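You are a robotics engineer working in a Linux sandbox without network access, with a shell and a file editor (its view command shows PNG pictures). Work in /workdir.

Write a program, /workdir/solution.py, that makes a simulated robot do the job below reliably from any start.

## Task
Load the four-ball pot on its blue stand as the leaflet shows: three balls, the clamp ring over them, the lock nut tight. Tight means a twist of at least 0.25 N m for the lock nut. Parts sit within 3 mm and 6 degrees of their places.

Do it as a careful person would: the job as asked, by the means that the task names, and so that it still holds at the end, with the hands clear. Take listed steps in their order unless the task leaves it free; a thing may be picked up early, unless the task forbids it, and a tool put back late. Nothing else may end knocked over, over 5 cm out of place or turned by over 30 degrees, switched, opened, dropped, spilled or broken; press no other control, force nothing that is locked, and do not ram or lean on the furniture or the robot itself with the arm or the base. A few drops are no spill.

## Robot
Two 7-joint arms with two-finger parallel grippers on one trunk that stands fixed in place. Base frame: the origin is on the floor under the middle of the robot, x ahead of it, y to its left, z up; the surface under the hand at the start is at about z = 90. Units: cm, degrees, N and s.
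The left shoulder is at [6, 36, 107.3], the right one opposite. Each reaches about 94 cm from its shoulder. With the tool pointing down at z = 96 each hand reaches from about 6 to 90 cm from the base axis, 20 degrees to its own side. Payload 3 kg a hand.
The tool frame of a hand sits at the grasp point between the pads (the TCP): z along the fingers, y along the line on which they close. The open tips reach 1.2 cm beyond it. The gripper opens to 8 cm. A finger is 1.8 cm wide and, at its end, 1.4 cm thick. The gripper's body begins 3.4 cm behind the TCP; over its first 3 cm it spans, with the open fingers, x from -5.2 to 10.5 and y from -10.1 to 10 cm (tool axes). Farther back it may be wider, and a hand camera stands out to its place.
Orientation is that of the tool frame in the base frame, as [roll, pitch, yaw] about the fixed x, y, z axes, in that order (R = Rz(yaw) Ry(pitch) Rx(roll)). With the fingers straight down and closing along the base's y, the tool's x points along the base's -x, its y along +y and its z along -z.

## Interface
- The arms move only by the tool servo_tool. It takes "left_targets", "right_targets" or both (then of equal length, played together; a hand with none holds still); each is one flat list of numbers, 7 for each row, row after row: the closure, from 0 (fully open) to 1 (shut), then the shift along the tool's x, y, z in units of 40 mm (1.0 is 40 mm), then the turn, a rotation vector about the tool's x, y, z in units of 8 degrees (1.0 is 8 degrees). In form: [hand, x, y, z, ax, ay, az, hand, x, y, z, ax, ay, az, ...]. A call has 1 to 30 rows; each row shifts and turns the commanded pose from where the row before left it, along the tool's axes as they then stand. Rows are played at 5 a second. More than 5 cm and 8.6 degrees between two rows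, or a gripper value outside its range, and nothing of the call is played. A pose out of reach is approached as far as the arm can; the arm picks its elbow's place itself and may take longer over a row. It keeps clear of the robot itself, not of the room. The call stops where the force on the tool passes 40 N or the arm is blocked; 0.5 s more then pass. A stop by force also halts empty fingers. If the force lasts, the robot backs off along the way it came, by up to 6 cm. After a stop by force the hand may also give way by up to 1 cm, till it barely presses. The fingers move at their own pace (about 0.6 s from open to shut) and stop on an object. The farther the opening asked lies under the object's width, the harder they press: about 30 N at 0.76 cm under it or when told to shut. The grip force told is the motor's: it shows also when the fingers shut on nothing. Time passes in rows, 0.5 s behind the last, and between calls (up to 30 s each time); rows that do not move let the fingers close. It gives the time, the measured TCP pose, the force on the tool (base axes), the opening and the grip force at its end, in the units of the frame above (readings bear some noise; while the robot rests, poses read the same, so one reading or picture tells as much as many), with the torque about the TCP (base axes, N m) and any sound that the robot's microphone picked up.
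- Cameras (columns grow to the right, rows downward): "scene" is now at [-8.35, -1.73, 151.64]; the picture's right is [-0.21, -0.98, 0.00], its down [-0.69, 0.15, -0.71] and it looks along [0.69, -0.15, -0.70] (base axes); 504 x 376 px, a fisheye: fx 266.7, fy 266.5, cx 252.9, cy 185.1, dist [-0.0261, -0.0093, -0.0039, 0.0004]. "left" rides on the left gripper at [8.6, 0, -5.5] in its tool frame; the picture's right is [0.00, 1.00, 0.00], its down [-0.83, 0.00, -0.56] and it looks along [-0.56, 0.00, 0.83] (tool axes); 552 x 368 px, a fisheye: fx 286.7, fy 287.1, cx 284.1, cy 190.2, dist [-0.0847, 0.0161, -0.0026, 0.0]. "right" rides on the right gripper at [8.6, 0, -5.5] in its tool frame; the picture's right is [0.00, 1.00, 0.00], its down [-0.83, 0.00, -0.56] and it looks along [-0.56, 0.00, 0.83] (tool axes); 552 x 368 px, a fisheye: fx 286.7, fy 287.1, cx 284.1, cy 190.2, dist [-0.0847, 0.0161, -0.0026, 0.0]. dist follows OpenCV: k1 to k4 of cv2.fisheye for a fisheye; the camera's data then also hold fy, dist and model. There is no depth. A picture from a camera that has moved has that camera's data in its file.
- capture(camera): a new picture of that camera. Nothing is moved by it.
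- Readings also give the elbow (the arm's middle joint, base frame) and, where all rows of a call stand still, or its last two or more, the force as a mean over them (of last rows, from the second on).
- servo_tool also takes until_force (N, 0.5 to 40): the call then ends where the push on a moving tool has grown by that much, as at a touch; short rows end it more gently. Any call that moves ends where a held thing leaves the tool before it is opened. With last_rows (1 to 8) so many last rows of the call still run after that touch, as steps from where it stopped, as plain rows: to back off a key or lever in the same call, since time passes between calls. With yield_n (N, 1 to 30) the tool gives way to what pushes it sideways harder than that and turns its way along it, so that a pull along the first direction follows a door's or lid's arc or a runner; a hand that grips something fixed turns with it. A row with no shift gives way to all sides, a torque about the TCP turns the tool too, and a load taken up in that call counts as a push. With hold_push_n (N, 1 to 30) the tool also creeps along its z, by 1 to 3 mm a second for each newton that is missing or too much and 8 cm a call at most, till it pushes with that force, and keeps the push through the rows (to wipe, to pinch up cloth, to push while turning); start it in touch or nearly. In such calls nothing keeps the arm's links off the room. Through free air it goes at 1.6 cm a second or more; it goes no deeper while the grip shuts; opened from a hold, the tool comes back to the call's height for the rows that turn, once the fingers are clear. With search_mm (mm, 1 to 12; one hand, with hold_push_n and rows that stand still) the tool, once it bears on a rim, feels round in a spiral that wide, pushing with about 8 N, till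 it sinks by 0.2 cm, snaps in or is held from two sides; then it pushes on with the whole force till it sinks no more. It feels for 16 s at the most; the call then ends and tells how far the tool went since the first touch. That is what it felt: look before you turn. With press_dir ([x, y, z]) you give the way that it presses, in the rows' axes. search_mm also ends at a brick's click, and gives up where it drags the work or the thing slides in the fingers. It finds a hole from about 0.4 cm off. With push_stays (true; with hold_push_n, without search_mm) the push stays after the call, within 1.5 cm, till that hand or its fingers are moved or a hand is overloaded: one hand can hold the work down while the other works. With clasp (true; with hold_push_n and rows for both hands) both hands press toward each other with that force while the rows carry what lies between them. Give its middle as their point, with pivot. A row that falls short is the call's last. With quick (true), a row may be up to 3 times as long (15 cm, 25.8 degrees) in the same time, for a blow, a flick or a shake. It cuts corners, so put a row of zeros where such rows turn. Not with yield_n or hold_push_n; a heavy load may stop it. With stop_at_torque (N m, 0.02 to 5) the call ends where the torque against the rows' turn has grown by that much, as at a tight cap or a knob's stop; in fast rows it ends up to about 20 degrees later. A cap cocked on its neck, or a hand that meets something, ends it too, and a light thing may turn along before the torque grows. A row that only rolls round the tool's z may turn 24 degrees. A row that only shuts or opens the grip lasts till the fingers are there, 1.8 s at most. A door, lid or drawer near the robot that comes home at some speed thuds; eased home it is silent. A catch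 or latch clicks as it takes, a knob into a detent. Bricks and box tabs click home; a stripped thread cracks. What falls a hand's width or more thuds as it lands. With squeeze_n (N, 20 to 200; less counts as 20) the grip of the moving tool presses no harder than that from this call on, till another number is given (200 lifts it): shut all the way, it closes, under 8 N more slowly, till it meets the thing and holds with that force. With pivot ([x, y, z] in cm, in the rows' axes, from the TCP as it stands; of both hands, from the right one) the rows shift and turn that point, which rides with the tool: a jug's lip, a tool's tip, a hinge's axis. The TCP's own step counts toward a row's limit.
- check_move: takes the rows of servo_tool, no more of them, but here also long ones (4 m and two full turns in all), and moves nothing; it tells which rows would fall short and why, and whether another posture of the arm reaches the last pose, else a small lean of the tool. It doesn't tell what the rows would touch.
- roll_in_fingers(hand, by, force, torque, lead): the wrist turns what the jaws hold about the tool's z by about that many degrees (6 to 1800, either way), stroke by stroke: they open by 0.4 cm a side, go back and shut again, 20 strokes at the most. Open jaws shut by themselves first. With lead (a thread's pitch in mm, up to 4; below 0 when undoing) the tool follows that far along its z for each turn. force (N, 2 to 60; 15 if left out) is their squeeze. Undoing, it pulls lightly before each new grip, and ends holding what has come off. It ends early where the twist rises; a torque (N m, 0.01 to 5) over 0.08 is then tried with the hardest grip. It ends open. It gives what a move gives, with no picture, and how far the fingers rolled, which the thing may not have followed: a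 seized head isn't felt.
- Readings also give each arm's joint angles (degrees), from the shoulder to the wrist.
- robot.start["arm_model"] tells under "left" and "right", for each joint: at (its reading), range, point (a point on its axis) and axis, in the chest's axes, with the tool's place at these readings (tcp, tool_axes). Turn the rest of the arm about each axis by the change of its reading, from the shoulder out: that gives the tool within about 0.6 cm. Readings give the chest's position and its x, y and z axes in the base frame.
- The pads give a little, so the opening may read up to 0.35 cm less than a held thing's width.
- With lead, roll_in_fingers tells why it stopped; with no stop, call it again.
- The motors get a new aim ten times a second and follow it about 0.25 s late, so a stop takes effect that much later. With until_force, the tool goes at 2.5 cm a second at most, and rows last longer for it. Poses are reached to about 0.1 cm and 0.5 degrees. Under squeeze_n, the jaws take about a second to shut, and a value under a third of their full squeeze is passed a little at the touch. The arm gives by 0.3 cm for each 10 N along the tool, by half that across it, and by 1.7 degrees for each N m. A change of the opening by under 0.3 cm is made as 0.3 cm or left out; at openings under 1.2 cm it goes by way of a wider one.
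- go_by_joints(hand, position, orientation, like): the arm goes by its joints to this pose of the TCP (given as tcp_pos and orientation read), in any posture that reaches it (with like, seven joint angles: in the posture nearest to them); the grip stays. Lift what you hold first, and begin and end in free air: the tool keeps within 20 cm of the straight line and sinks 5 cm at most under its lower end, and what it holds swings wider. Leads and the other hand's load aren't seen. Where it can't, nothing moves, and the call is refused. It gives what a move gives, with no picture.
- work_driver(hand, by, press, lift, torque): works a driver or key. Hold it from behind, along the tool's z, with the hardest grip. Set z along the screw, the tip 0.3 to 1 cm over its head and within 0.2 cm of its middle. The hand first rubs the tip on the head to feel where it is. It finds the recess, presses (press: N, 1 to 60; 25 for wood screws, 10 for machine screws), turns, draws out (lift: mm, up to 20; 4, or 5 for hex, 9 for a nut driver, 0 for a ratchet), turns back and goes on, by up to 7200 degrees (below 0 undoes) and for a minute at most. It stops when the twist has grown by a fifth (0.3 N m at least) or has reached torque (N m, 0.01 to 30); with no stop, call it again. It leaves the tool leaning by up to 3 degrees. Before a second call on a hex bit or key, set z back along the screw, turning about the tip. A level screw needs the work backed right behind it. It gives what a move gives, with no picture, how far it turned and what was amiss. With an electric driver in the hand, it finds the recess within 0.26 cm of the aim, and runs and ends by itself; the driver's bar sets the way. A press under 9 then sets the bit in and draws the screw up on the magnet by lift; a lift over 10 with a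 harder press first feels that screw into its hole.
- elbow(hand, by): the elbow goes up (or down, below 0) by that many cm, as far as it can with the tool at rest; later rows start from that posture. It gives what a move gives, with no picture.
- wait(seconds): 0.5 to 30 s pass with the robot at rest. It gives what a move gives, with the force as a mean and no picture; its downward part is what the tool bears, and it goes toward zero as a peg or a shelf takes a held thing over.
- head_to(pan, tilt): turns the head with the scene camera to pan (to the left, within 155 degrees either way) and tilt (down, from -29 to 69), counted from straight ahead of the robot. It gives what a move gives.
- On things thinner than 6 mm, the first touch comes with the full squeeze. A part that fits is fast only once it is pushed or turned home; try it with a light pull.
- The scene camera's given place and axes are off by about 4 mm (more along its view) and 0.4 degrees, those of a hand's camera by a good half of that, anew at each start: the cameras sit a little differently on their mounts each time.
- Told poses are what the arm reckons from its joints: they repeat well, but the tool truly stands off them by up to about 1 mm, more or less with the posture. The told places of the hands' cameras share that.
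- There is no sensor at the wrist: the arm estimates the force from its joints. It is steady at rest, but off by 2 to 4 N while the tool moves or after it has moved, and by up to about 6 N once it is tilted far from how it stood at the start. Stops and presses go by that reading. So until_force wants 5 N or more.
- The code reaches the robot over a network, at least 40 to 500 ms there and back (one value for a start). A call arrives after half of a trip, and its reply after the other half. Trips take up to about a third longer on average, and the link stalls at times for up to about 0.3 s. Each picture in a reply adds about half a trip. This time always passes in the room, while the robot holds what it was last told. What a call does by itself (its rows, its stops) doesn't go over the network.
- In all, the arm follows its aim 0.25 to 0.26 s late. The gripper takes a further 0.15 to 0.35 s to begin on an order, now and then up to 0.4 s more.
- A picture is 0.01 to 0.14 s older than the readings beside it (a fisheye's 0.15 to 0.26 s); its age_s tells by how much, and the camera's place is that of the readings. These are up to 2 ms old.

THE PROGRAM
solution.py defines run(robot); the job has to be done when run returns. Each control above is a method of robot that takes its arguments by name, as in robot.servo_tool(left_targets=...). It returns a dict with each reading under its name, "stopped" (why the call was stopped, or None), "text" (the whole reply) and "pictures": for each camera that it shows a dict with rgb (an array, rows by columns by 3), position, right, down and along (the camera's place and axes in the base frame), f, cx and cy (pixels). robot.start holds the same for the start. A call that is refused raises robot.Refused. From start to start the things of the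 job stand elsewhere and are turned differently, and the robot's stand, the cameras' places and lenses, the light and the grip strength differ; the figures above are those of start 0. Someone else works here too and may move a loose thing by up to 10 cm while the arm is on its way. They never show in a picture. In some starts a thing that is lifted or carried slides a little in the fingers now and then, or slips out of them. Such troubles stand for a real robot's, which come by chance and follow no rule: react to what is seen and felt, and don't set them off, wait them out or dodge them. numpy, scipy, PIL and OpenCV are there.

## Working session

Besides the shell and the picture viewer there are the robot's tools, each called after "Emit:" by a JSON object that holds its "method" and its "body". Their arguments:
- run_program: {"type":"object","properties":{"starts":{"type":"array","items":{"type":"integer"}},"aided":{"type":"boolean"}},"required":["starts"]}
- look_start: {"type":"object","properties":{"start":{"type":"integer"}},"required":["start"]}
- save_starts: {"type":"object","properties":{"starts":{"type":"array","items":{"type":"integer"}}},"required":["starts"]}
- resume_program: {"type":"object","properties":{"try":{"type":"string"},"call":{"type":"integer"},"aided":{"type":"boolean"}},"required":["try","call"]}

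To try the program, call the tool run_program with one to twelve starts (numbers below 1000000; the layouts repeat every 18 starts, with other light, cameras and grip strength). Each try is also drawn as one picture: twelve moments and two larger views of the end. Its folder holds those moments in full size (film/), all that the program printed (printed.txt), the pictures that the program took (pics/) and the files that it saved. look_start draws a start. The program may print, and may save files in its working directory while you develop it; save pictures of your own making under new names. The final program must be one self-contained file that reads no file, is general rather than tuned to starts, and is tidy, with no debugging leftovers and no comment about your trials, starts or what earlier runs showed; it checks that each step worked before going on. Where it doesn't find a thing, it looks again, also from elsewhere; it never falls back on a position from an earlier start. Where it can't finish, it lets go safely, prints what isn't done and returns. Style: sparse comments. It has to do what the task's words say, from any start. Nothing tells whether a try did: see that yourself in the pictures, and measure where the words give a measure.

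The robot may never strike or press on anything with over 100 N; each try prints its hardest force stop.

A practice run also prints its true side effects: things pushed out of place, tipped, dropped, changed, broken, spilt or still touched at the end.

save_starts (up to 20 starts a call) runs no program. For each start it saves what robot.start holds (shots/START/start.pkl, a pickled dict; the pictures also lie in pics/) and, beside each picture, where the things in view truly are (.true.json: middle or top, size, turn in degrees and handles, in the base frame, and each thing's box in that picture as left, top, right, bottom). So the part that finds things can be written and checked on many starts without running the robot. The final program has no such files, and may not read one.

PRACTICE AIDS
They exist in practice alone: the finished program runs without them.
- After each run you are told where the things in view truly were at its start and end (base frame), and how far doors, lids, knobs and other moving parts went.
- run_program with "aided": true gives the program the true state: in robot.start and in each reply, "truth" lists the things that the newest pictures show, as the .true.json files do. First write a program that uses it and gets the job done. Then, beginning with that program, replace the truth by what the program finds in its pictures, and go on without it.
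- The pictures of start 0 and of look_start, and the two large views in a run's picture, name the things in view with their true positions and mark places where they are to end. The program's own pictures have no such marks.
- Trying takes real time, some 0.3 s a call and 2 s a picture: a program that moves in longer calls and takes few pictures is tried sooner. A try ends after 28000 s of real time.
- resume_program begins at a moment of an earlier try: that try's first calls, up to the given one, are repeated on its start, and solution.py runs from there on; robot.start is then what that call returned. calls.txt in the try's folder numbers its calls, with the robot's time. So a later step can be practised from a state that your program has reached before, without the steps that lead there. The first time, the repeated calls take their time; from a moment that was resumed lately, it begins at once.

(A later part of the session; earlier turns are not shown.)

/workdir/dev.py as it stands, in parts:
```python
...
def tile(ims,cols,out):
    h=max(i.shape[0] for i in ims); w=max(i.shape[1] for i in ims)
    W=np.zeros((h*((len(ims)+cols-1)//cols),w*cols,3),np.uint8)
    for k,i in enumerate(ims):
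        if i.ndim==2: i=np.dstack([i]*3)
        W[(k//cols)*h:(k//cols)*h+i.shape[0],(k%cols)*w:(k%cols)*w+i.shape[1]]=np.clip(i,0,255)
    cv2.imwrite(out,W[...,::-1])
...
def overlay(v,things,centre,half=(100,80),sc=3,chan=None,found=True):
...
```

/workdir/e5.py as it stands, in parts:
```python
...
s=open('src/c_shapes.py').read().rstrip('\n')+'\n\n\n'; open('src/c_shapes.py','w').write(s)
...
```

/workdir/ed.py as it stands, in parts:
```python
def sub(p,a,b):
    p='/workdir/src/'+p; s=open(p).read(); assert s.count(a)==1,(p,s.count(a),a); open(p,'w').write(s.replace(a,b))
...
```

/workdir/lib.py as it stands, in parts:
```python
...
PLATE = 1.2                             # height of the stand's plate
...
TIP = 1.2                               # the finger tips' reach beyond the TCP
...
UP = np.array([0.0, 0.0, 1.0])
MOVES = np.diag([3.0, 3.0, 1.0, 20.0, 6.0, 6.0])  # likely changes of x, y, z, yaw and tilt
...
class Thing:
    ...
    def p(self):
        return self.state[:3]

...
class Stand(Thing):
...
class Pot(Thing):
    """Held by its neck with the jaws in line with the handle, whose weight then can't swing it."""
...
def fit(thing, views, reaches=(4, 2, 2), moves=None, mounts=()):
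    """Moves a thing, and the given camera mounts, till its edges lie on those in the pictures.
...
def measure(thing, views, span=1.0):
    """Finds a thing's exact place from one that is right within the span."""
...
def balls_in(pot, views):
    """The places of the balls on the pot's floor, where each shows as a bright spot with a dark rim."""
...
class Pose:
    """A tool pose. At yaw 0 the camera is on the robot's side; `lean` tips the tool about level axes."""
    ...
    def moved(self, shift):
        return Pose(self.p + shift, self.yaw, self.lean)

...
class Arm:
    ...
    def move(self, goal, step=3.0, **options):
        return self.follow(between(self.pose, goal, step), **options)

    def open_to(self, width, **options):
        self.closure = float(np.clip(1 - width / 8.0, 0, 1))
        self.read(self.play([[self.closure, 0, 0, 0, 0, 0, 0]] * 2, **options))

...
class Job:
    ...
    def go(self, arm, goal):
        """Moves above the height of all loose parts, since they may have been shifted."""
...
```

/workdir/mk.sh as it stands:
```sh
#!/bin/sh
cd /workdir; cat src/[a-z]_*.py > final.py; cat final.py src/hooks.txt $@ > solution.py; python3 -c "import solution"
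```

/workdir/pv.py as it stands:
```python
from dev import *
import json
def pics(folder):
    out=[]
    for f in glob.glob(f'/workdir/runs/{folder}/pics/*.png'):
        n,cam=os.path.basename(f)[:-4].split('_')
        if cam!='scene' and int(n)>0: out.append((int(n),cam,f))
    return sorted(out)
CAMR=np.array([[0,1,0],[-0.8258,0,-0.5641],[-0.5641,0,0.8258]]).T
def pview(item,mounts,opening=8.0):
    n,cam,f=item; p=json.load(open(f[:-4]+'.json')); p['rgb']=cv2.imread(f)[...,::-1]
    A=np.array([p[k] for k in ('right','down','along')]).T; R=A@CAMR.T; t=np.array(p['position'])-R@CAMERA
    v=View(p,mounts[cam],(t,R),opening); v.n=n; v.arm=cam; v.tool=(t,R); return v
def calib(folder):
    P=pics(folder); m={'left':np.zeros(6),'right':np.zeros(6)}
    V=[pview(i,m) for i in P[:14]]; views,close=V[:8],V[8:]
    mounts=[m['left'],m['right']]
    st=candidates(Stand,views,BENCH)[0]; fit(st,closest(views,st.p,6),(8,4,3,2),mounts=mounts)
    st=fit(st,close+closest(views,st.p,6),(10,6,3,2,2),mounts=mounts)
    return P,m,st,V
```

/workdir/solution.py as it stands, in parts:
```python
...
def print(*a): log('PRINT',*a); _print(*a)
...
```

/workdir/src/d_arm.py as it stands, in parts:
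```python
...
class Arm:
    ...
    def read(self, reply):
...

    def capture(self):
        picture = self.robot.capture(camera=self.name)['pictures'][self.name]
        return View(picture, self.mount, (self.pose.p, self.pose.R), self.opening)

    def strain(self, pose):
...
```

```bash
cd /workdir && cat ed.py && python3 - <<'EOF'
from ed import *
sub("""    def capture(self):
        picture""","""    def capture(self):
        \"\"\"Pictures are older than their readings, so the arm first comes to rest.\"\"\"
        self.read(self.robot.wait(seconds=0.5))
        picture""")
EOF
grep -n "def capture" -A5 src/d_arm.py; python3 - <<'EOF'
from pv import *
np.set_printoptions(precision=2,suppress=True)
P,m,st,V=calib('032_start202')
print(st.state,st.support,m)
print(' '.join('%d%s(%.0f,%.0f,%.0f)'%(i[0],i[1][0],*pview(i,m).tool[0]) for i in P[14:]))
EOF
cat runs/032_start202/calls.txt | sed -n 95,150p | tr '\n' '|'
```

```text
def sub(p,a,b):
    p='/workdir/src/'+p; s=open(p).read(); assert s.count(a)==1,(p,s.count(a),a); open(p,'w').write(s.replace(a,b))
def cut(p,a,b,new):
    p='/workdir/src/'+p; s=open(p).read(); i=s.index(a); j=s.index(b,i) if b else len(s); open(p,'w').write(s[:i]+new+s[j:])
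115:    def capture(self):
116-        picture = self.robot.capture(camera=self.name)['pictures'][self.name]
117-        return View(picture, self.mount, (self.pose.p, self.pose.R), self.opening)
118-
119-    def strain(self, pose):
120-        """How near a pose lies to the limits of the arm's reach and wrist; over 1 is beyond them."""
[ 69.94   9.08  90.   -90.23   0.     0.  ] 0.6941017059312551 {'left': array([-0.17, -0.19, -0.53, -0.57,  0.41,  0.19]), 'right': array([ 0.09, -0.02,  0.41, -0.17,  0.2 , -0.06])}
50r(74,-14,104) 52r(74,-14,99) 57r(75,-14,96) 60r(74,-14,93) 71l(70,9,102) 73l(70,9,102) 75l(70,9,102) 79l(56,-16,104) 81l(56,-16,99) 86l(56,-16,96) 89l(56,-16,93) 99l(70,9,102) 101l(70,9,102) 104l(70,9,102) 107l(68,26,102) 110l(67,26,97) 124l(70,9,102) 126l(70,9,102) 128l(70,9,102) 132l(84,4,102) 134l(84,4,97) 148l(70,9,102) 151l(70,9,102) 153l(70,9,102) 156l(73,16,103) 158l(73,16,97) 172r(69,8,102) 174r(68,8,102) 176r(68,8,102) 181l(42,28,110) 183l(62,28,110) 185l(62,6,110) 188l(42,6,110) 192r(42,-28,110) 194r(62,-28,110) 196r(62,-6,110) 198r(42,-6,110) 202r(71,-4,102) 204r(71,-4,97) 210l(70,9,102) 212l(70,9,102) 214l(70,9,102) 217l(42,28,110) 219l(62,28,110) 222l(62,6,110) 224l(42,6,110) 226l(48,12,103) 228l(66,12,103) 230l(72,20,103) 232l(66,42,105) 234l(44,44,105) 239r(42,-28,110) 241r(62,-28,110) 243r(62,-6,110) 245r(42,-6,110) 247r(48,-12,103) 249r(66,-12,103) 251r(72,-20,103) 254r(66,-42,105) 256r(44,-44,105) 261r(68,8,102) 263r(68,8,102) 266r(68,8,102) 270l(42,28,110) 272l(62,28,110) 274l(62,6,110) 276l(42,6,110) 278l(48,12,103) 281l(66,12,103) 283l(72,20,103) 285l(66,42,105) 287l(44,44,105) 291r(42,-28,110) 293r(62,-28,110) 295r(62,-6,110) 297r(42,-6,110) 300r(48,-12,103) 302r(66,-12,103) 304r(72,-20,103) 306r(66,-42,105) 308r(44,-44,105) 313l(72,8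,104) 315l(74,7,98) 320l(70,9,102) 322l(70,9,102) 324l(70,9,102) 328l(42,28,110) 330l(62,28,110) 332l(62,6,110) 334l(42,6,110) 336l(48,12,103) 338l(66,12,103) 340l(72,20,103) 342l(66,42,105) 344l(44,44,105) 348r(42,-28,110) 351r(62,-28,110) 353r(62,-6,110) 355r(42,-6,110) 357r(48,-12,103) 359r(66,-12,103) 361r(72,-20,103) 363r(66,-42,105) 365r(44,-44,105) 370l(73,14,104) 372l(73,14,98) 377r(68,8,102) 379r(68,8,102) 381r(68,8,102) 385l(42,28,110) 387l(62,28,110) 390l(62,6,110) 392l(42,6,110) 394l(48,12,103) 396l(66,12,103) 398l(72,20,103) 400l(66,42,105) 402l(44,44,105) 406r(42,-28,110) 408r(62,-28,110) 410r(62,-6,110) 412r(42,-6,110) 414r(48,-12,103) 417r(66,-12,103) 419r(72,-20,103) 421r(66,-42,105) 423r(44,-44,105)
95 161.5 s servo_tool|96 165.5 s servo_tool|97 167.0 s servo_tool|98 168.4 s servo_tool|99 169.7 s servo_tool|100 171.7 s servo_tool|101 173.0 s servo_tool|102 173.1 s capture|103 175.7 s servo_tool|104 175.8 s capture|105 178.5 s servo_tool|106 178.6 s capture|107 181.9 s servo_tool|108 185.2 s servo_tool|109 185.3 s capture|110 186.5 s servo_tool|111 186.6 s capture|112 189.8 s servo_tool|113 190.5 s servo_tool|114 191.8 s servo_tool|115 194.2 s servo_tool|116 195.8 s servo_tool|117 199.5 s servo_tool|118 201.3 s servo_tool|119 202.4 s servo_tool|120 203.8 s servo_tool|121 205.5 s servo_tool|122 211.5 s servo_tool|123 211.5 s capture|124 214.2 s servo_tool|125 214.2 s capture|126 216.8 s servo_tool|127 216.9 s capture|128 221.9 s servo_tool|129 223.3 s servo_tool|130 223.3 s capture|131 224.5 s servo_tool|132 224.6 s capture|133 228.3 s servo_tool|134 229.2 s servo_tool|135 230.7 s servo_tool|136 232.8 s servo_tool|137 234.3 s servo_tool|138 236.9 s servo_tool|139 237.8 s servo_tool|140 241.8 s servo_tool|141 242.6 s servo_tool|142 243.9 s servo_tool|143 248.7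 s servo_tool|144 248.8 s capture|145 251.4 s servo_tool|146 251.4 s capture|147 254.1 s servo_tool|148 254.2 s capture|149 256.3 s servo_tool|150 261.0 s servo_tool|Traceback (most recent call last):
  File "<stdin>", line 2, in <module>
TypeError: sub() missing 1 required positional argument: 'b'
```

```bash
cd /workdir && python3 - <<'EOF'
from ed import *
sub('d_arm.py',"""    def capture(self):
        picture""","""    def capture(self):
        \"\"\"Pictures are older than their readings, so the arm first comes to rest.\"\"\"
        self.read(self.robot.wait(seconds=0.5))
        picture""")
EOF
python3 - <<'EOF'
from pv import *
P,m,st,V=calib('032_start202'); D={i[0]:i for i in P}
ims=[]
for n in (153,156,158,172,174,176,210,212,214,315,370,372):
    v=pview(D[n],m); im=overlay(v,[],(71,11,92) ,half=(130,100),sc=1); im=cv2.resize(im,None,fx=1.5,fy=1.5,interpolation=cv2.INTER_CUBIC); cv2.putText(im,str(n),(3,14),0,.5,(255,255,0)); ims.append(im)
tile(ims,4,'/tmp/a.png')
EOF
```

```text
(no output)
```

View /tmp/a.png

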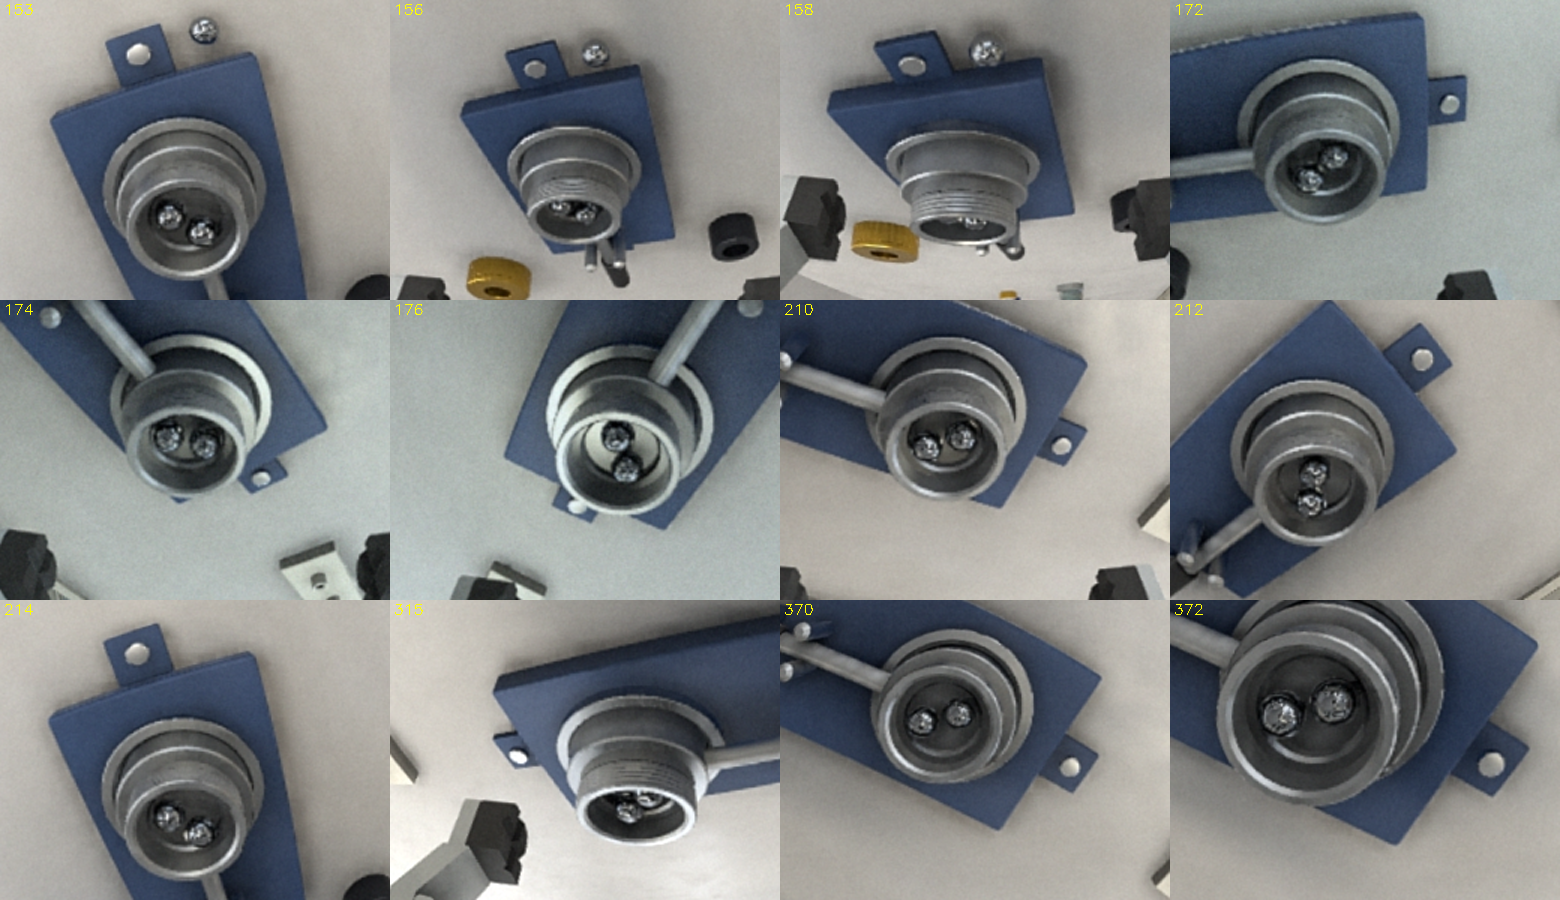

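```bash
cd /workdir && python3 - <<'EOF'
from pv import *
P,m,st,V=calib('032_start202'); D={i[0]:i for i in P}
ims=[]
for n in (181,183,230,232,234,192,194,251,254):
    v=pview(D[n],m); im=v.rgb.copy(); cv2.putText(im,str(n),(3,14),0,.5,(255,255,0)); ims.append(im)
tile(ims,3,'/tmp/a.png')
EOF
sed -n 150,166p runs/032_start202/calls.txt | tr '\n' '|'; ls runs/032_start202/film
```

```text
150 261.0 s servo_tool|151 262.8 s servo_tool|152 262.8 s capture|153 265.6 s servo_tool|154 265.7 s capture|155 268.6 s servo_tool|156 268.7 s capture|157 271.5 s servo_tool|158 271.6 s capture|159 272.6 s servo_tool|160 275.8 s servo_tool|161 277.6 s servo_tool|162 277.7 s capture|163 279.9 s servo_tool|164 279.9 s capture|165 282.4 s servo_tool|166 282.4 s capture|00_0s.png
01_25s.png
02_51s.png
03_89s.png
04_116s.png
05_153s.png
06_202s.png
07_256s.png
08_327s.png
09_406s.png
10_509s.png
11_616s.png
```

View /tmp/a.png

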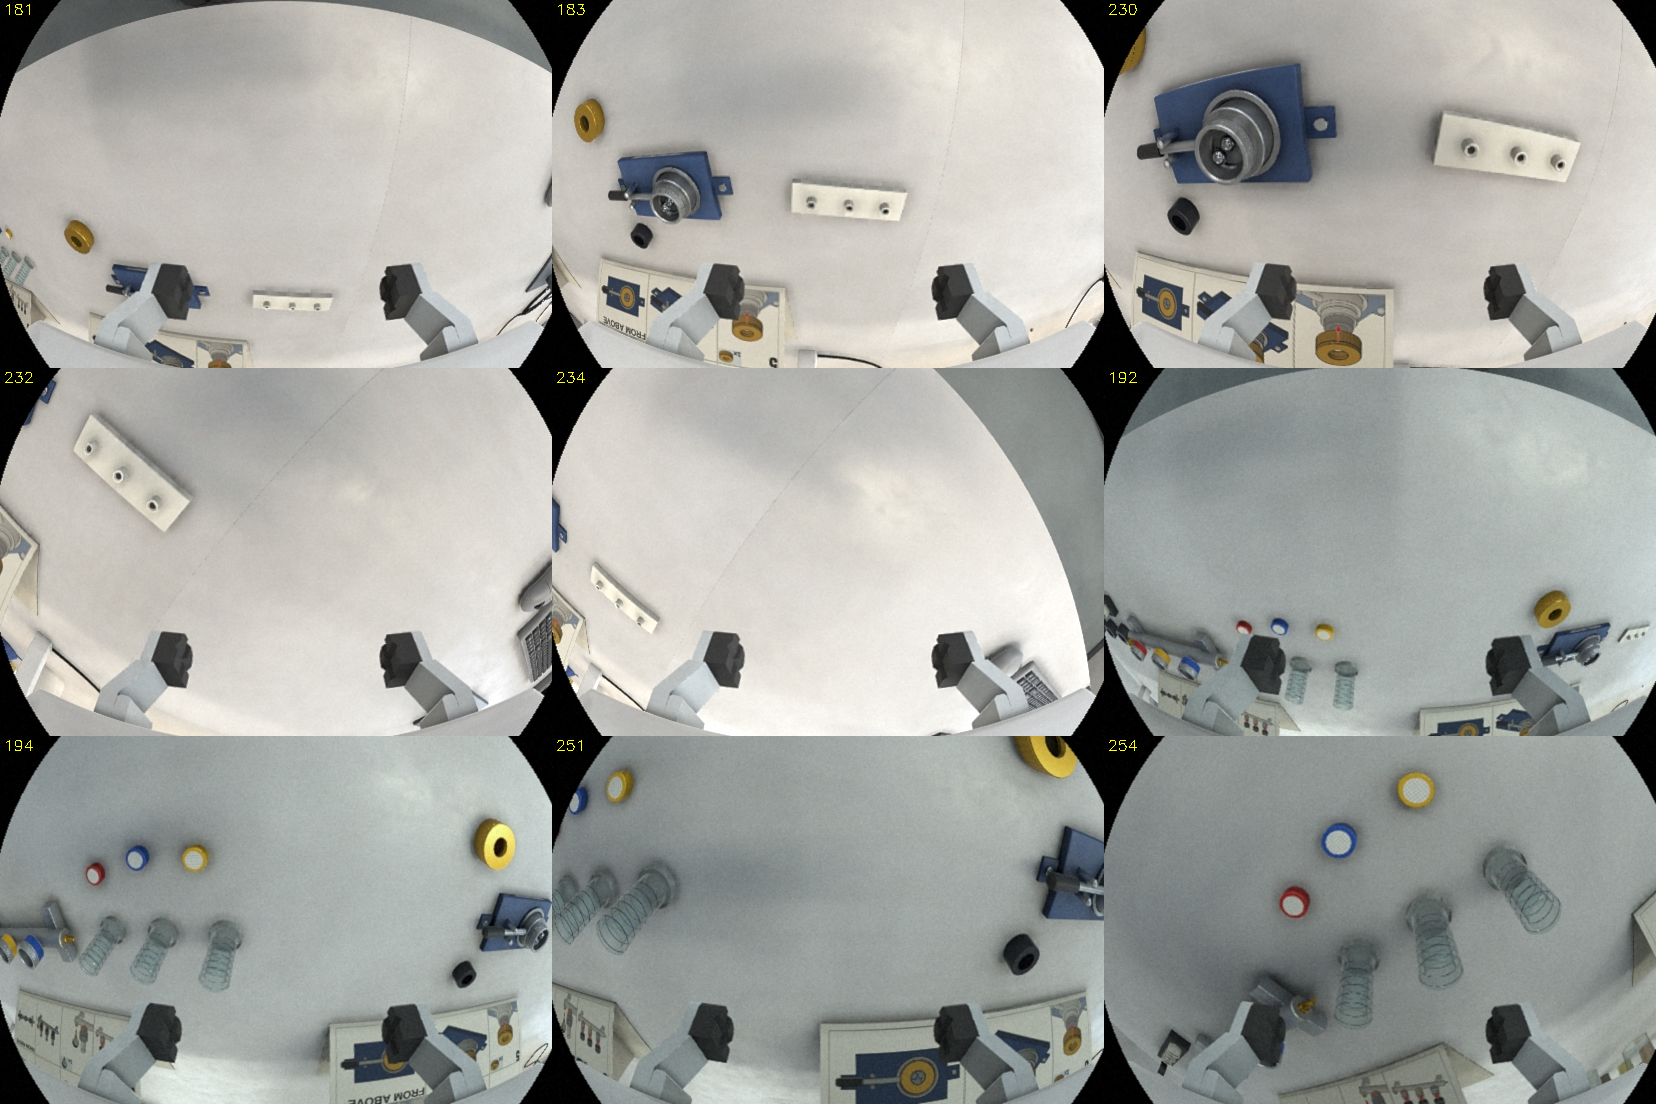

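```bash
cd /workdir && cat > solution.py <<'EOF'
import numpy as np, cv2
def run(robot):
    s=robot.start
    print([l for l in s['text'].split('\n') if any(k in l for k in ('stop','left_tcp','left_orient','left_open','left_grasp','sound','left_wrist'))])
    for k in range(4):
        r=robot.capture(camera='left')
        print([(t['centre']) for t in r.get('truth',[]) if t['name']=='test ball'])
        r=robot.capture(camera='scene')
        print('  scene',[(t['centre']) for t in r.get('truth',[]) if t['name']=='test ball'])
        robot.wait(seconds=1.0)
EOF
```

```text
(no output)
```

Emit:
{"method": "resume_program", "body": {"try": "032_start202", "call": 137, "aided": true}}

```text
start 202: the program ran to its end; ended at 241 s after 12 calls; force stops 0; side effects: fb ball2 is still touched; picture: runs/037_start202/film.png
truly, at the start (base frame, cm): ball pot middle [71.9, -18.4, 91.8], turned -121.0 degrees; test ball middle [67.8, 25.3, 90.6], turned -96.0 degrees; test ball middle [72.8, 15.4, 90.6], turned -27.0 degrees; clamp ring middle [78.7, -1.9, 91.0], turned -128.0 degrees; lock nut middle [59.1, -4.6, 91.0], turned 45.0 degrees; filter funnel middle [71.8, -34.5, 93.7], turned -90.0 degrees; yellow membrane cassette middle [62.6, -36.5, 90.5], turned -90.0 degrees; ball rest middle [71.7, 29.5, 91.0], turned -96.0 degrees; filter funnel middle [71.4, -42.0, 93.7], turned -90.0 degrees; blue membrane cassette middle [62.0, -43.0, 90.5], turned -90.0 degrees; filter funnel middle [71.0, -49.5, 93.7], turned -90.0 degrees; red membrane cassette middle [63.2, -49.5, 90.5], turned -90.0 degrees
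truly, at the end (base frame, cm): ball pot middle [70.1, 4.2, 93.0], turned -90.0 degrees; test ball middle [72.6, 15.5, 90.6], turned -27.0 degrees; clamp ring middle [78.7, -1.9, 91.0], turned -128.0 degrees; lock nut middle [59.1, -4.6, 91.0], turned 45.0 degrees; ball rest middle [71.7, 29.5, 91.0], turned -96.0 degrees; four-ball pot leaflet middle [97.8, -0.5, 103.3], turned -91.0 degrees; blue membrane cassette middle [62.0, -43.0, 90.5], turned -90.0 degrees; yellow membrane cassette middle [62.6, -36.5, 90.5], turned -90.0 degrees; red membrane cassette middle [63.2, -49.5, 90.5], turned -90.0 degrees; filter funnel middle [71.0, -49.5, 93.7], turned -90.0 degrees; filter funnel middle [71.4, -42.0, 93.7], turned -90.0 degrees; filter funnel middle [71.8, -34.5, 93.7], turned -90.0 degrees
['left_tcp_pos: [72.7, 15.86, 91.78]', 'left_orientation: [179.9, 16.0, 74.9]', 'left_wrist_force: [0.3, 0.9, 0.4]', 'left_opening: 1.12', 'left_grasp_force: 16.5']
[[70.5, 8.4, 93.8], [72.6, 15.5, 90.6]]
  scene [[70.5, 8.4, 93.8], [72.6, 15.5, 90.6]]
[[70.5, 8.4, 93.8], [72.6, 15.5, 90.6]]
  scene [[70.5, 8.4, 93.8], [72.6, 15.5, 90.6]]
[[70.5, 8.4, 93.8], [72.6, 15.5, 90.6]]
  scene [[70.5, 8.4, 93.8], [72.6, 15.5, 90.6]]
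[[70.5, 8.4, 93.8], [72.6, 15.5, 90.6]]
  scene [[70.5, 8.4, 93.8], [72.6, 15.5, 90.6]]
```

Emit:
{"method": "resume_program", "body": {"try": "032_start202", "call": 138, "aided": true}}

```text
start 202: the program ran to its end; ended at 244 s after 12 calls; force stops 0; side effects: fb ball2 is still touched; picture: runs/038_start202/film.png
truly, at the start (base frame, cm): ball pot middle [71.9, -18.4, 91.8], turned -121.0 degrees; test ball middle [67.8, 25.3, 90.6], turned -96.0 degrees; test ball middle [72.8, 15.4, 90.6], turned -27.0 degrees; clamp ring middle [78.7, -1.9, 91.0], turned -128.0 degrees; lock nut middle [59.1, -4.6, 91.0], turned 45.0 degrees; filter funnel middle [71.8, -34.5, 93.7], turned -90.0 degrees; yellow membrane cassette middle [62.6, -36.5, 90.5], turned -90.0 degrees; ball rest middle [71.7, 29.5, 91.0], turned -96.0 degrees; filter funnel middle [71.4, -42.0, 93.7], turned -90.0 degrees; blue membrane cassette middle [62.0, -43.0, 90.5], turned -90.0 degrees; filter funnel middle [71.0, -49.5, 93.7], turned -90.0 degrees; red membrane cassette middle [63.2, -49.5, 90.5], turned -90.0 degrees
truly, at the end (base frame, cm): ball pot middle [70.1, 4.2, 93.0], turned -90.0 degrees; test ball middle [70.5, 8.4, 93.8], turned -42.0 degrees; test ball middle [70.5, 9.5, 96.7], turned -26.0 degrees; test ball middle [69.6, 9.5, 93.8], turned -76.0 degrees; clamp ring middle [78.7, -1.9, 91.0], turned -128.0 degrees; lock nut middle [59.1, -4.6, 91.0], turned 45.0 degrees; ball rest middle [71.7, 29.5, 91.0], turned -96.0 degrees; four-ball pot leaflet middle [97.8, -0.5, 103.3], turned -91.0 degrees; blue membrane cassette middle [62.0, -43.0, 90.5], turned -90.0 degrees; yellow membrane cassette middle [62.6, -36.5, 90.5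], turned -90.0 degrees; red membrane cassette middle [63.2, -49.5, 90.5], turned -90.0 degrees; filter funnel middle [71.0, -49.5, 93.7], turned -90.0 degrees; filter funnel middle [71.4, -42.0, 93.7], turned -90.0 degrees; filter funnel middle [71.8, -34.5, 93.7], turned -90.0 degrees
['left_tcp_pos: [70.51, 9.56, 97.94]', 'left_orientation: [-179.7, 0.0, 75.0]', 'left_wrist_force: [2.2, -0.7, -1.6]', 'left_opening: 1.12', 'left_grasp_force: 16.0']
[[70.5, 8.4, 93.8], [70.5, 9.4, 96.7], [69.6, 9.5, 93.8]]
  scene [[70.5, 8.4, 93.8], [70.5, 9.4, 96.7], [69.6, 9.5, 93.8]]
[[70.5, 8.4, 93.8], [70.5, 9.5, 96.7], [69.6, 9.5, 93.8]]
  scene [[70.5, 8.4, 93.8], [70.5, 9.5, 96.7], [69.6, 9.5, 93.8]]
[[70.5, 8.4, 93.8], [70.5, 9.5, 96.7], [69.6, 9.5, 93.8]]
  scene [[70.5, 8.4, 93.8], [70.5, 9.5, 96.7], [69.6, 9.5, 93.8]]
[[70.5, 8.4, 93.8], [70.5, 9.5, 96.7], [69.6, 9.5, 93.8]]
  scene [[70.5, 8.4, 93.8], [70.5, 9.5, 96.7], [69.6, 9.5, 93.8]]
```

```bash
cd /workdir && python3 - <<'EOF'
from pv import *
P=pics('032_start204'); m={'left':np.zeros(6),'right':np.zeros(6)}
print(' '.join('%d%s(%.0f,%.0f,%.0f)'%(i[0],i[1][0],*pview(i,m).tool[0]) for i in P[-48:]))
EOF
sed -n 190,225p runs/032_start204/calls.txt | tr '\n' '|'; echo; grep -h "took ball" runs/028_*/log.txt runs/030_*/log.txt runs/033_*/log.txt -H | awk -F'offset' '{split($2,a,","); gsub(/[] ]/,"",a[3]); if (a[3]+0>0.97) print $0}' | cut -c6-170; grep -h "took ball" runs/028_*/log.txt runs/030_*/log.txt runs/033_*/log.txt | wc -l
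```

```text
141l(84,10,97) 157r(59,10,102) 159r(59,10,97) 173r(75,-11,102) 175r(75,-11,102) 177r(75,-11,102) 182l(67,22,103) 184l(67,22,97) 188l(67,22,94) 192l(67,22,92) 201r(75,-11,102) 203r(75,-11,102) 205r(75,-11,102) 209r(59,14,103) 211r(59,14,98) 215r(59,14,94) 218r(59,14,92) 234r(75,-11,102) 236r(75,-11,102) 238r(75,-11,102) 241r(73,-38,103) 243r(73,-38,97) 247r(72,-38,94) 251r(73,-38,92) 258l(42,28,110) 260l(62,28,110) 262l(62,6,110) 264l(42,6,110) 269r(42,-28,110) 271r(62,-28,110) 273r(62,-6,110) 275r(42,-6,110) 278r(73,-36,102) 280r(73,-36,102) 283r(73,-36,102) 286r(75,-11,102) 288r(75,-11,102) 290r(75,-11,102) 293r(73,-36,103) 295r(73,-36,97) 300r(73,-36,94) 303r(73,-36,91) 311r(75,-11,102) 313r(75,-11,102) 316r(75,-11,102) 333r(75,-11,102) 335r(75,-11,102) 337r(75,-11,102)
190 349.8 s servo_tool|191 350.6 s servo_tool|192 351.4 s servo_tool|193 354.7 s servo_tool|194 355.9 s servo_tool|195 357.4 s servo_tool|196 359.2 s servo_tool|197 361.8 s servo_tool|198 361.9 s capture|199 364.6 s servo_tool|200 364.7 s capture|201 367.4 s servo_tool|202 367.5 s capture|203 369.4 s servo_tool|204 373.2 s servo_tool|205 373.3 s capture|206 374.6 s servo_tool|207 374.7 s capture|208 376.1 s servo_tool|209 376.9 s servo_tool|210 378.4 s servo_tool|211 378.5 s capture|212 380.8 s servo_tool|213 382.9 s servo_tool|214 383.0 s capture|215 385.0 s servo_tool|216 386.0 s servo_tool|217 389.6 s servo_tool|218 390.4 s servo_tool|219 391.8 s servo_tool|220 393.6 s servo_tool|221 393.7 s capture|222 395.9 s servo_tool|223 395.9 s capture|224 398.3 s servo_tool|225 398.4 s capture|
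028_start102/log.txt:[123 221s] took ball left [78.49, 4.51, 91.64] yaw -29.79 lean [-8.01, -14.19] op 1.11 offset [0.05, -0.0, 1.03]
028_start103/log.txt:[47 107s] took ball right [68.99, -4.39, 93.08] yaw 30.3 lean [-0.05, 0.09] op 1.1 offset [-0.03, 0.0, 1.24]
028_start103/log.txt:[61 143s] took ball right [68.76, -7.91, 93.07] yaw 29.8 lean [0.27, -0.07] op 1.1 offset [-0.01, 0.0, 1.24]
030_start112/log.txt:[196 357s] took ball left [73.05, 16.07, 91.65] yaw -105.13 lean [-15.88, 4.49] op 1.12 offset [-0.35, 0.0, 1.16]
030_start117/log.txt:[165 297s] took ball right [67.73, -14.85, 92.78] yaw 0.36 lean [-0.43, 24.0] op 1.12 offset [0.4, -0.0, 1.21]
030_start121/log.txt:[47 99s] took ball right [68.91, -4.22, 93.03] yaw 30.4 lean [0.09, 0.05] op 1.12 offset [0.06, -0.0, 1.2]
030_start121/log.txt:[61 129s] took ball right [68.63, -7.78, 93.1] yaw 30.3 lean [0.04, 0.14] op 1.09 offset [-0.03, -0.0, 1.26]
033_start202/log.txt:[151 256s] took ball left [72.9, 16.0, 91.64] yaw -104.9 lean [-15.46, 4.11] op 1.12 offset [-0.44, 0.0, 1.17]
86
```

```bash
cd /workdir && cat > solution.py <<'EOF'
def run(robot):
    s=robot.start
    print([l for l in s['text'].split('\n') if any(k in l for k in ('stop','_tcp','_open','sound'))])
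EOF
```

```text
(no output)
```

Emit:
{"method": "resume_program", "body": {"try": "032_start204", "call": 215, "aided": true}}

```text
start 204: the program ran to its end; ended at 385 s after 0 calls; force stops 0; side effects: none; picture: runs/039_start204/film.png
truly, at the start (base frame, cm): ball pot middle [58.4, -26.8, 91.8], turned -159.0 degrees; test ball middle [68.9, -21.7, 90.6], turned 11.0 degrees; test ball middle [69.3, -4.7, 90.6], turned -54.0 degrees; clamp ring middle [66.7, 21.9, 91.0], turned 78.0 degrees; lock nut middle [72.4, -37.8, 91.0], turned -152.0 degrees; ball rest middle [69.0, 8.0, 91.0], turned -90.0 degrees; filter funnel middle [76.8, -54.5, 93.7], turned -90.0 degrees; yellow membrane cassette middle [67.6, -56.5, 90.5], turned -90.0 degrees
truly, at the end (base frame, cm): ball pot middle [75.1, -15.8, 93.0], turned -90.0 degrees; test ball middle [74.4, -10.6, 93.8], turned -76.0 degrees; test ball middle [75.7, -10.7, 93.8], turned -94.0 degrees; clamp ring middle [75.1, -11.0, 94.7], turned 74.0 degrees; lock nut middle [72.6, -36.0, 91.0], turned -150.0 degrees; filter funnel middle [76.8, -54.5, 93.7], turned -90.0 degrees; yellow membrane cassette middle [67.6, -56.5, 90.5], turned -90.0 degrees; filter funnel middle [76.4, -62.0, 93.7], turned -90.0 degrees; blue membrane cassette middle [67.0, -63.0, 90.5], turned -90.0 degrees; computer mouse middle [53.0, 57.8, 91.9], turned -95.0 degrees; filter funnel middle [76.0, -69.5, 93.7], turned -90.0 degrees; red membrane cassette middle [68.2, -69.5, 90.5], turned -90.0 degrees; ball rest middle [69.0, 8.0, 91.0], turned -90.0 degrees; four-ball pot leaflet middle [102.0, -2.5, 103.3], turned -93.0 degrees
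['left_tcp_pos: [37.97, 43.9, 118.06]', 'left_opening: 4.55', 'right_tcp_pos: [72.92, -33.58, 94.43]', 'right_opening: 2.42', 'stopped in row 7 (right hand): the held thing left the tool; the commanded pose is now the measured one']
```

```bash
cd /workdir && cat > src/x_carry.txt <<'EOF'

class _S0:
    def __init__(s,r):
        s.r=r; s.Refused=r.Refused; s.start=dict(r.start); s.start['arm_model']={'left':{'point':[[6,36,0]]},'right':{'point':[[6,-36,0]]}}
    def __getattr__(s,n): return getattr(s.r,n)
def run(robot):
    arm=Arm(_S0(robot),'left'); arm.closure=1.0
    def show(tag):
        r=robot.capture(camera='left'); b=[t['centre'] for t in r['truth'] if t['name']=='test ball']
        b=min(b,key=lambda c:np.linalg.norm(c-arm.pose.p)) if b else None
        _print(tag,arm.opening,None if b is None else ((b-arm.pose.p)@arm.pose.R).round(2))
    show('start'); p0=arm.pose
    a=p0.moved(3*UP); b=Pose([70.5,9.56,97.94],p0.yaw)
    arm.move(a,1.2); show('up')
    for k in range(14):
        s=arm.move(b if k%2==0 else a,1.2); show((k,s))
        if s: break
EOF
./mk.sh src/x_carry.txt
```

```text
(no output)
```

Emit:
{"method": "resume_program", "body": {"try": "032_start202", "call": 137, "aided": true}}

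```text
start 202: the program ran to its end; ended at 264 s after 31 calls; force stops 0; side effects: fb ball2 is still touched; picture: runs/040_start202/film.png
truly, at the start (base frame, cm): ball pot middle [71.9, -18.4, 91.8], turned -121.0 degrees; test ball middle [67.8, 25.3, 90.6], turned -96.0 degrees; test ball middle [72.8, 15.4, 90.6], turned -27.0 degrees; clamp ring middle [78.7, -1.9, 91.0], turned -128.0 degrees; lock nut middle [59.1, -4.6, 91.0], turned 45.0 degrees; filter funnel middle [71.8, -34.5, 93.7], turned -90.0 degrees; yellow membrane cassette middle [62.6, -36.5, 90.5], turned -90.0 degrees; ball rest middle [71.7, 29.5, 91.0], turned -96.0 degrees; filter funnel middle [71.4, -42.0, 93.7], turned -90.0 degrees; blue membrane cassette middle [62.0, -43.0, 90.5], turned -90.0 degrees; filter funnel middle [71.0, -49.5, 93.7], turned -90.0 degrees; red membrane cassette middle [63.2, -49.5, 90.5], turned -90.0 degrees
truly, at the end (base frame, cm): ball pot middle [70.1, 4.2, 93.0], turned -90.0 degrees; test ball middle [72.7, 15.5, 93.6], turned -27.0 degrees; clamp ring middle [78.7, -1.9, 91.0], turned -128.0 degrees; lock nut middle [59.1, -4.6, 91.0], turned 45.0 degrees; ball rest middle [71.7, 29.5, 91.0], turned -96.0 degrees; four-ball pot leaflet middle [97.8, -0.5, 103.3], turned -91.0 degrees; blue membrane cassette middle [62.0, -43.0, 90.5], turned -90.0 degrees; yellow membrane cassette middle [62.6, -36.5, 90.5], turned -90.0 degrees; red membrane cassette middle [63.2, -49.5, 90.5], turned -90.0 degrees; filter funnel middle [71.0, -49.5, 93.7], turned -90.0 degrees; filter funnel middle [71.4, -42.0, 93.7], turned -90.0 degrees; filter funnel middle [71.8, -34.5, 93.7], turned -90.0 degrees
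start 1.12 [-0.03 -0.    1.24]
up 1.12 [-0.    0.04  1.23]
(0, None) 1.12 [-0.06  0.04  1.25]
(1, None) 1.12 [-0.03  0.07  1.22]
(2, None) 1.12 [-0.11  0.05  1.26]
(3, None) 1.12 [-0.09  0.02  1.25]
(4, None) 1.12 [-0.05 -0.04  1.24]
(5, None) 1.12 [-0.07  0.04  1.13]
(6, None) 1.12 [-0.07 -0.01  1.2 ]
(7, None) 1.12 [0.01 0.   1.23]
(8, None) 1.12 [-0.02  0.05  1.21]
(9, None) 1.12 [-0.11  0.01  1.15]
(10, None) 1.12 [-0.05  0.04  1.26]
(11, None) 1.12 [-0.03  0.04  1.23]
(12, None) 1.12 [-0.07  0.02  1.26]
(13, None) 1.12 [-0.08 -0.    1.18]
```

```bash
cd /workdir && cat > solution.py <<'EOF'
def run(robot):
    s=robot.start
    print([l for l in s['text'].split('\n') if any(k in l for k in ('time','stop','_tcp','_open','sound'))])
    for k in range(5):
        r=robot.capture(camera='left')
        print([(t['centre']) for t in r.get('truth',[]) if t['name']=='test ball'])
        robot.wait(seconds=0.5)
EOF
sed -n 128,143p runs/032_start202/calls.txt | tr '\n' '|'; echo; ls runs/038_start202; head -3 runs/038_start202/calls.txt; tail -16 runs/038_start202/calls.txt | tr '\n' '|'
```

```text
128 221.9 s servo_tool|129 223.3 s servo_tool|130 223.3 s capture|131 224.5 s servo_tool|132 224.6 s capture|133 228.3 s servo_tool|134 229.2 s servo_tool|135 230.7 s servo_tool|136 232.8 s servo_tool|137 234.3 s servo_tool|138 236.9 s servo_tool|139 237.8 s servo_tool|140 241.8 s servo_tool|141 242.6 s servo_tool|142 243.9 s servo_tool|143 248.7 s servo_tool|
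calls.txt
film
film.png
pics
printed.txt
solution.py
1 2.8 s servo_tool
2 5.1 s servo_tool
3 6.1 s servo_tool
135 230.7 s servo_tool|136 232.8 s servo_tool|137 234.3 s servo_tool|138 236.9 s servo_tool|139 237.0 s capture|140 237.1 s capture|141 238.6 s wait|142 238.7 s capture|143 238.8 s capture|144 240.4 s wait|145 240.4 s capture|146 240.5 s capture|147 242.1 s wait|148 242.1 s capture|149 242.2 s capture|150 243.8 s wait|
```

Emit:
{"method": "resume_program", "body": {"try": "032_start202", "call": 139, "aided": true}}

```text
start 202: the program ran to its end; ended at 244 s after 10 calls; force stops 0; side effects: fb ball2 is still touched; picture: runs/041_start202/film.png
truly, at the start (base frame, cm): ball pot middle [71.9, -18.4, 91.8], turned -121.0 degrees; test ball middle [67.8, 25.3, 90.6], turned -96.0 degrees; test ball middle [72.8, 15.4, 90.6], turned -27.0 degrees; clamp ring middle [78.7, -1.9, 91.0], turned -128.0 degrees; lock nut middle [59.1, -4.6, 91.0], turned 45.0 degrees; filter funnel middle [71.8, -34.5, 93.7], turned -90.0 degrees; yellow membrane cassette middle [62.6, -36.5, 90.5], turned -90.0 degrees; ball rest middle [71.7, 29.5, 91.0], turned -96.0 degrees; filter funnel middle [71.4, -42.0, 93.7], turned -90.0 degrees; blue membrane cassette middle [62.0, -43.0, 90.5], turned -90.0 degrees; filter funnel middle [71.0, -49.5, 93.7], turned -90.0 degrees; red membrane cassette middle [63.2, -49.5, 90.5], turned -90.0 degrees
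truly, at the end (base frame, cm): ball pot middle [70.1, 4.2, 93.0], turned -90.0 degrees; test ball middle [70.5, 8.4, 93.8], turned -42.0 degrees; test ball middle [70.5, 9.5, 96.7], turned -26.0 degrees; test ball middle [69.6, 9.5, 93.8], turned -76.0 degrees; clamp ring middle [78.7, -1.9, 91.0], turned -128.0 degrees; lock nut middle [59.1, -4.6, 91.0], turned 45.0 degrees; ball rest middle [71.7, 29.5, 91.0], turned -96.0 degrees; four-ball pot leaflet middle [97.8, -0.5, 103.3], turned -91.0 degrees; blue membrane cassette middle [62.0, -43.0, 90.5], turned -90.0 degrees; yellow membrane cassette middle [62.6, -36.5, 90.5], turned -90.0 degrees; red membrane cassette middle [63.2, -49.5, 90.5], turned -90.0 degrees; filter funnel middle [71.0, -49.5, 93.7], turned -90.0 degrees; filter funnel middle [71.4, -42.0, 93.7], turned -90.0 degrees; filter funnel middle [71.8, -34.5, 93.7], turned -90.0 degrees
['time_s: 237.9', 'left_tcp_pos: [70.51, 9.57, 97.94]', 'left_opening: 1.12', 'right_tcp_pos: [37.99, -44.1, 117.84]', 'right_opening: 5.49']
[[70.5, 8.4, 93.8], [70.5, 9.5, 96.7], [69.6, 9.5, 93.8]]
[[70.5, 8.4, 93.8], [70.5, 9.5, 96.7], [69.6, 9.5, 93.8]]
[[70.5, 8.4, 93.8], [70.5, 9.5, 96.7], [69.6, 9.5, 93.8]]
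[[70.5, 8.4, 93.8], [70.5, 9.5, 96.7], [69.6, 9.5, 93.8]]
[[70.5, 8.4, 93.8], [70.5, 9.5, 96.7], [69.6, 9.5, 93.8]]
```

```bash
cd /workdir && ls runs/041_start202/pics | tr '\n' ' ' | cut -c1-600; echo; python3 - <<'EOF'
from pv import *
np.set_printoptions(precision=2,suppress=True)
P,m,st,V=calib('032_start202'); D={i[0]:i for i in P}
for ns in ((148,151,153),(172,174,176)):
    mm=m[D[ns[0]][1]].copy(); vs=[pview(D[n],{D[n][1]:mm}) for n in ns]
    s=fit(Stand(st.p,st.yaw),vs,(6,3,2),mounts=[mm]); pot=fit(measure(Pot(s.p+PLATE*UP,s.yaw),vs,.4),vs,(3,2,2),MOVES)
    print(pot.state,[p-pot.p[:2] for p in balls_in(pot,vs)])
EOF
diff <(head -139 runs/032_start202/calls.txt) <(head -139 runs/041_start202/calls.txt) | head -20
```

```text
169_left.json 169_left.png 171_left.json 171_left.png 173_left.json 173_left.png 175_left.json 175_left.png 177_left.json 177_left.png 

[ 69.86   9.03  91.24 -90.94  -0.12   0.72] [array([-0.53,  0.52]), array([ 0.31, -0.53])]
[ 70.05   9.11  91.27 -90.22   0.11   0.28] [array([-0.46,  0.66]), array([ 0.31, -0.53])]
139c139
< 139 237.8 s servo_tool
---
> 139 237.9 s servo_tool
```

```bash
cd /workdir && cat > src/x_depth.txt <<'EOF'

def run(robot):
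    j=Job(robot); arm=j.arms[0]
    def ball(near):
        robot.wait(seconds=0.5); r=robot.capture(camera='left'); b=[t['centre'] for t in r['truth'] if t['name']=='test ball']
        return np.array(min(b,key=lambda c:np.linalg.norm(c-near))) if b else None
    p=np.array([49.6,34.5,90.635])
    j.go(arm,Pose(p+6*UP,0))
    for depth in (0.1,0,-0.08,-0.16,-0.24,-0.32,-0.4):
        p=ball(p)
        if p is None: break
        p[2]=90.635
        arm.open_to(2.3); g=Pose(p+(TIP-depth)*UP,0)
        arm.move(g.moved(1.5*UP),1.0); arm.move(g,0.3); arm.open_to(0.0,squeeze_n=20)
        o=arm.opening; z=arm.pose.p[2]
        s=arm.move(g.moved(0.6*UP),0.6)
        out=[]
        for k in range(6):
            s=s or arm.move(g.moved([3*(k%2==0),0,0.6]),1.2); out.append(arm.opening)
            if s: break
        b=ball(arm.pose.p)
        _print(depth,'z',round(z-90.635-TIP,2),'op',o,out,s,None if b is None else (b-arm.pose.p).round(2))
        arm.move(g,0.3); arm.open_to(3.0); arm.move(g.moved(5*UP),1.0)
EOF
./mk.sh src/x_depth.txt
```

```text
(no output)
```

Emit:
{"method": "run_program", "body": {"starts": [200], "aided": true}}

```text
start 200: the program ran to its end; ended at 149 s after 126 calls; force stops 0; side effects: none; picture: runs/042_start200/film.png
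truly, at the start (base frame, cm): ball pot middle [56.6, -15.8, 91.8], turned -64.0 degrees; test ball middle [49.6, 34.5, 90.6], turned -43.0 degrees; clamp ring middle [53.3, 7.7, 91.0], turned -133.0 degrees; lock nut middle [67.1, 21.6, 91.0], turned -161.0 degrees; ball rest middle [59.0, 28.0, 91.0], turned -90.0 degrees; filter funnel middle [66.8, -34.5, 93.7], turned -90.0 degrees; yellow membrane cassette middle [57.6, -36.5, 90.5], turned -90.0 degrees; filter funnel middle [66.4, -42.0, 93.7], turned -90.0 degrees; blue membrane cassette middle [57.0, -43.0, 90.5], turned -90.0 degrees; filter funnel middle [66.0, -49.5, 93.7], turned -90.0 degrees; red membrane cassette middle [58.2, -49.5, 90.5], turned -90.0 degrees
truly, at the end (base frame, cm): ball pot middle [56.6, -15.8, 91.8], turned -64.0 degrees; test ball middle [50.3, 37.1, 90.6], turned -11.0 degrees; clamp ring middle [53.3, 7.7, 91.0], turned -133.0 degrees; lock nut middle [67.1, 21.6, 91.0], turned -161.0 degrees; ball rest middle [59.0, 28.0, 91.0], turned -90.0 degrees; filter funnel middle [66.8, -34.5, 93.7], turned -90.0 degrees; yellow membrane cassette middle [57.6, -36.5, 90.5], turned -90.0 degrees; filter funnel middle [66.4, -42.0, 93.7], turned -90.0 degrees; blue membrane cassette middle [57.0, -43.0, 90.5], turned -90.0 degrees; computer mouse middle [43.0, 77.8, 91.9], turned -95.0 degrees; filter funnel middle [66.0, -49.5, 93.7], turned -90.0 degrees; red membrane cassette middle [58.2, -49.5, 90.5], turned -90.0 degrees
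0.1 z -0.14 op 1.13 [1.13, 1.13, 1.13, 1.13, 1.13, 1.13] None [ 0.06  0.06 -1.08]
0 z -0.04 op 1.09 [1.09, 1.09, 1.09, 1.09, 1.09, 1.09] None [-0.05  0.07 -1.18]
-0.08 z 0.07 op 1.09 [1.09, 1.09, 1.09, 1.09, 1.09, 1.09] None [ 0.01  0.07 -1.3 ]
-0.16 z 0.16 op 1.09 [1.09, 1.09, 1.09, 1.09, 1.09, 1.09] None [ 0.01  0.03 -1.37]
-0.24 z 0.21 op 1.09 [1.09, 1.09, 1.09, 1.09, 0.0] stopped in row 3 (left hand): the held thing left the tool; the commanded pose is now the measured one [-1.53  0.16 -2.01]
-0.32 z 0.62 op 0.08 [0.08, 0.08, 0.08, 0.08, 0.08, 0.08] None [ 0.6   0.09 -2.13]
-0.4 z 0.61 op 0.0 [0.0, 0.0, 0.0, 0.0, 0.0, 0.0] None [-0.03  0.01 -2.3 ]
```

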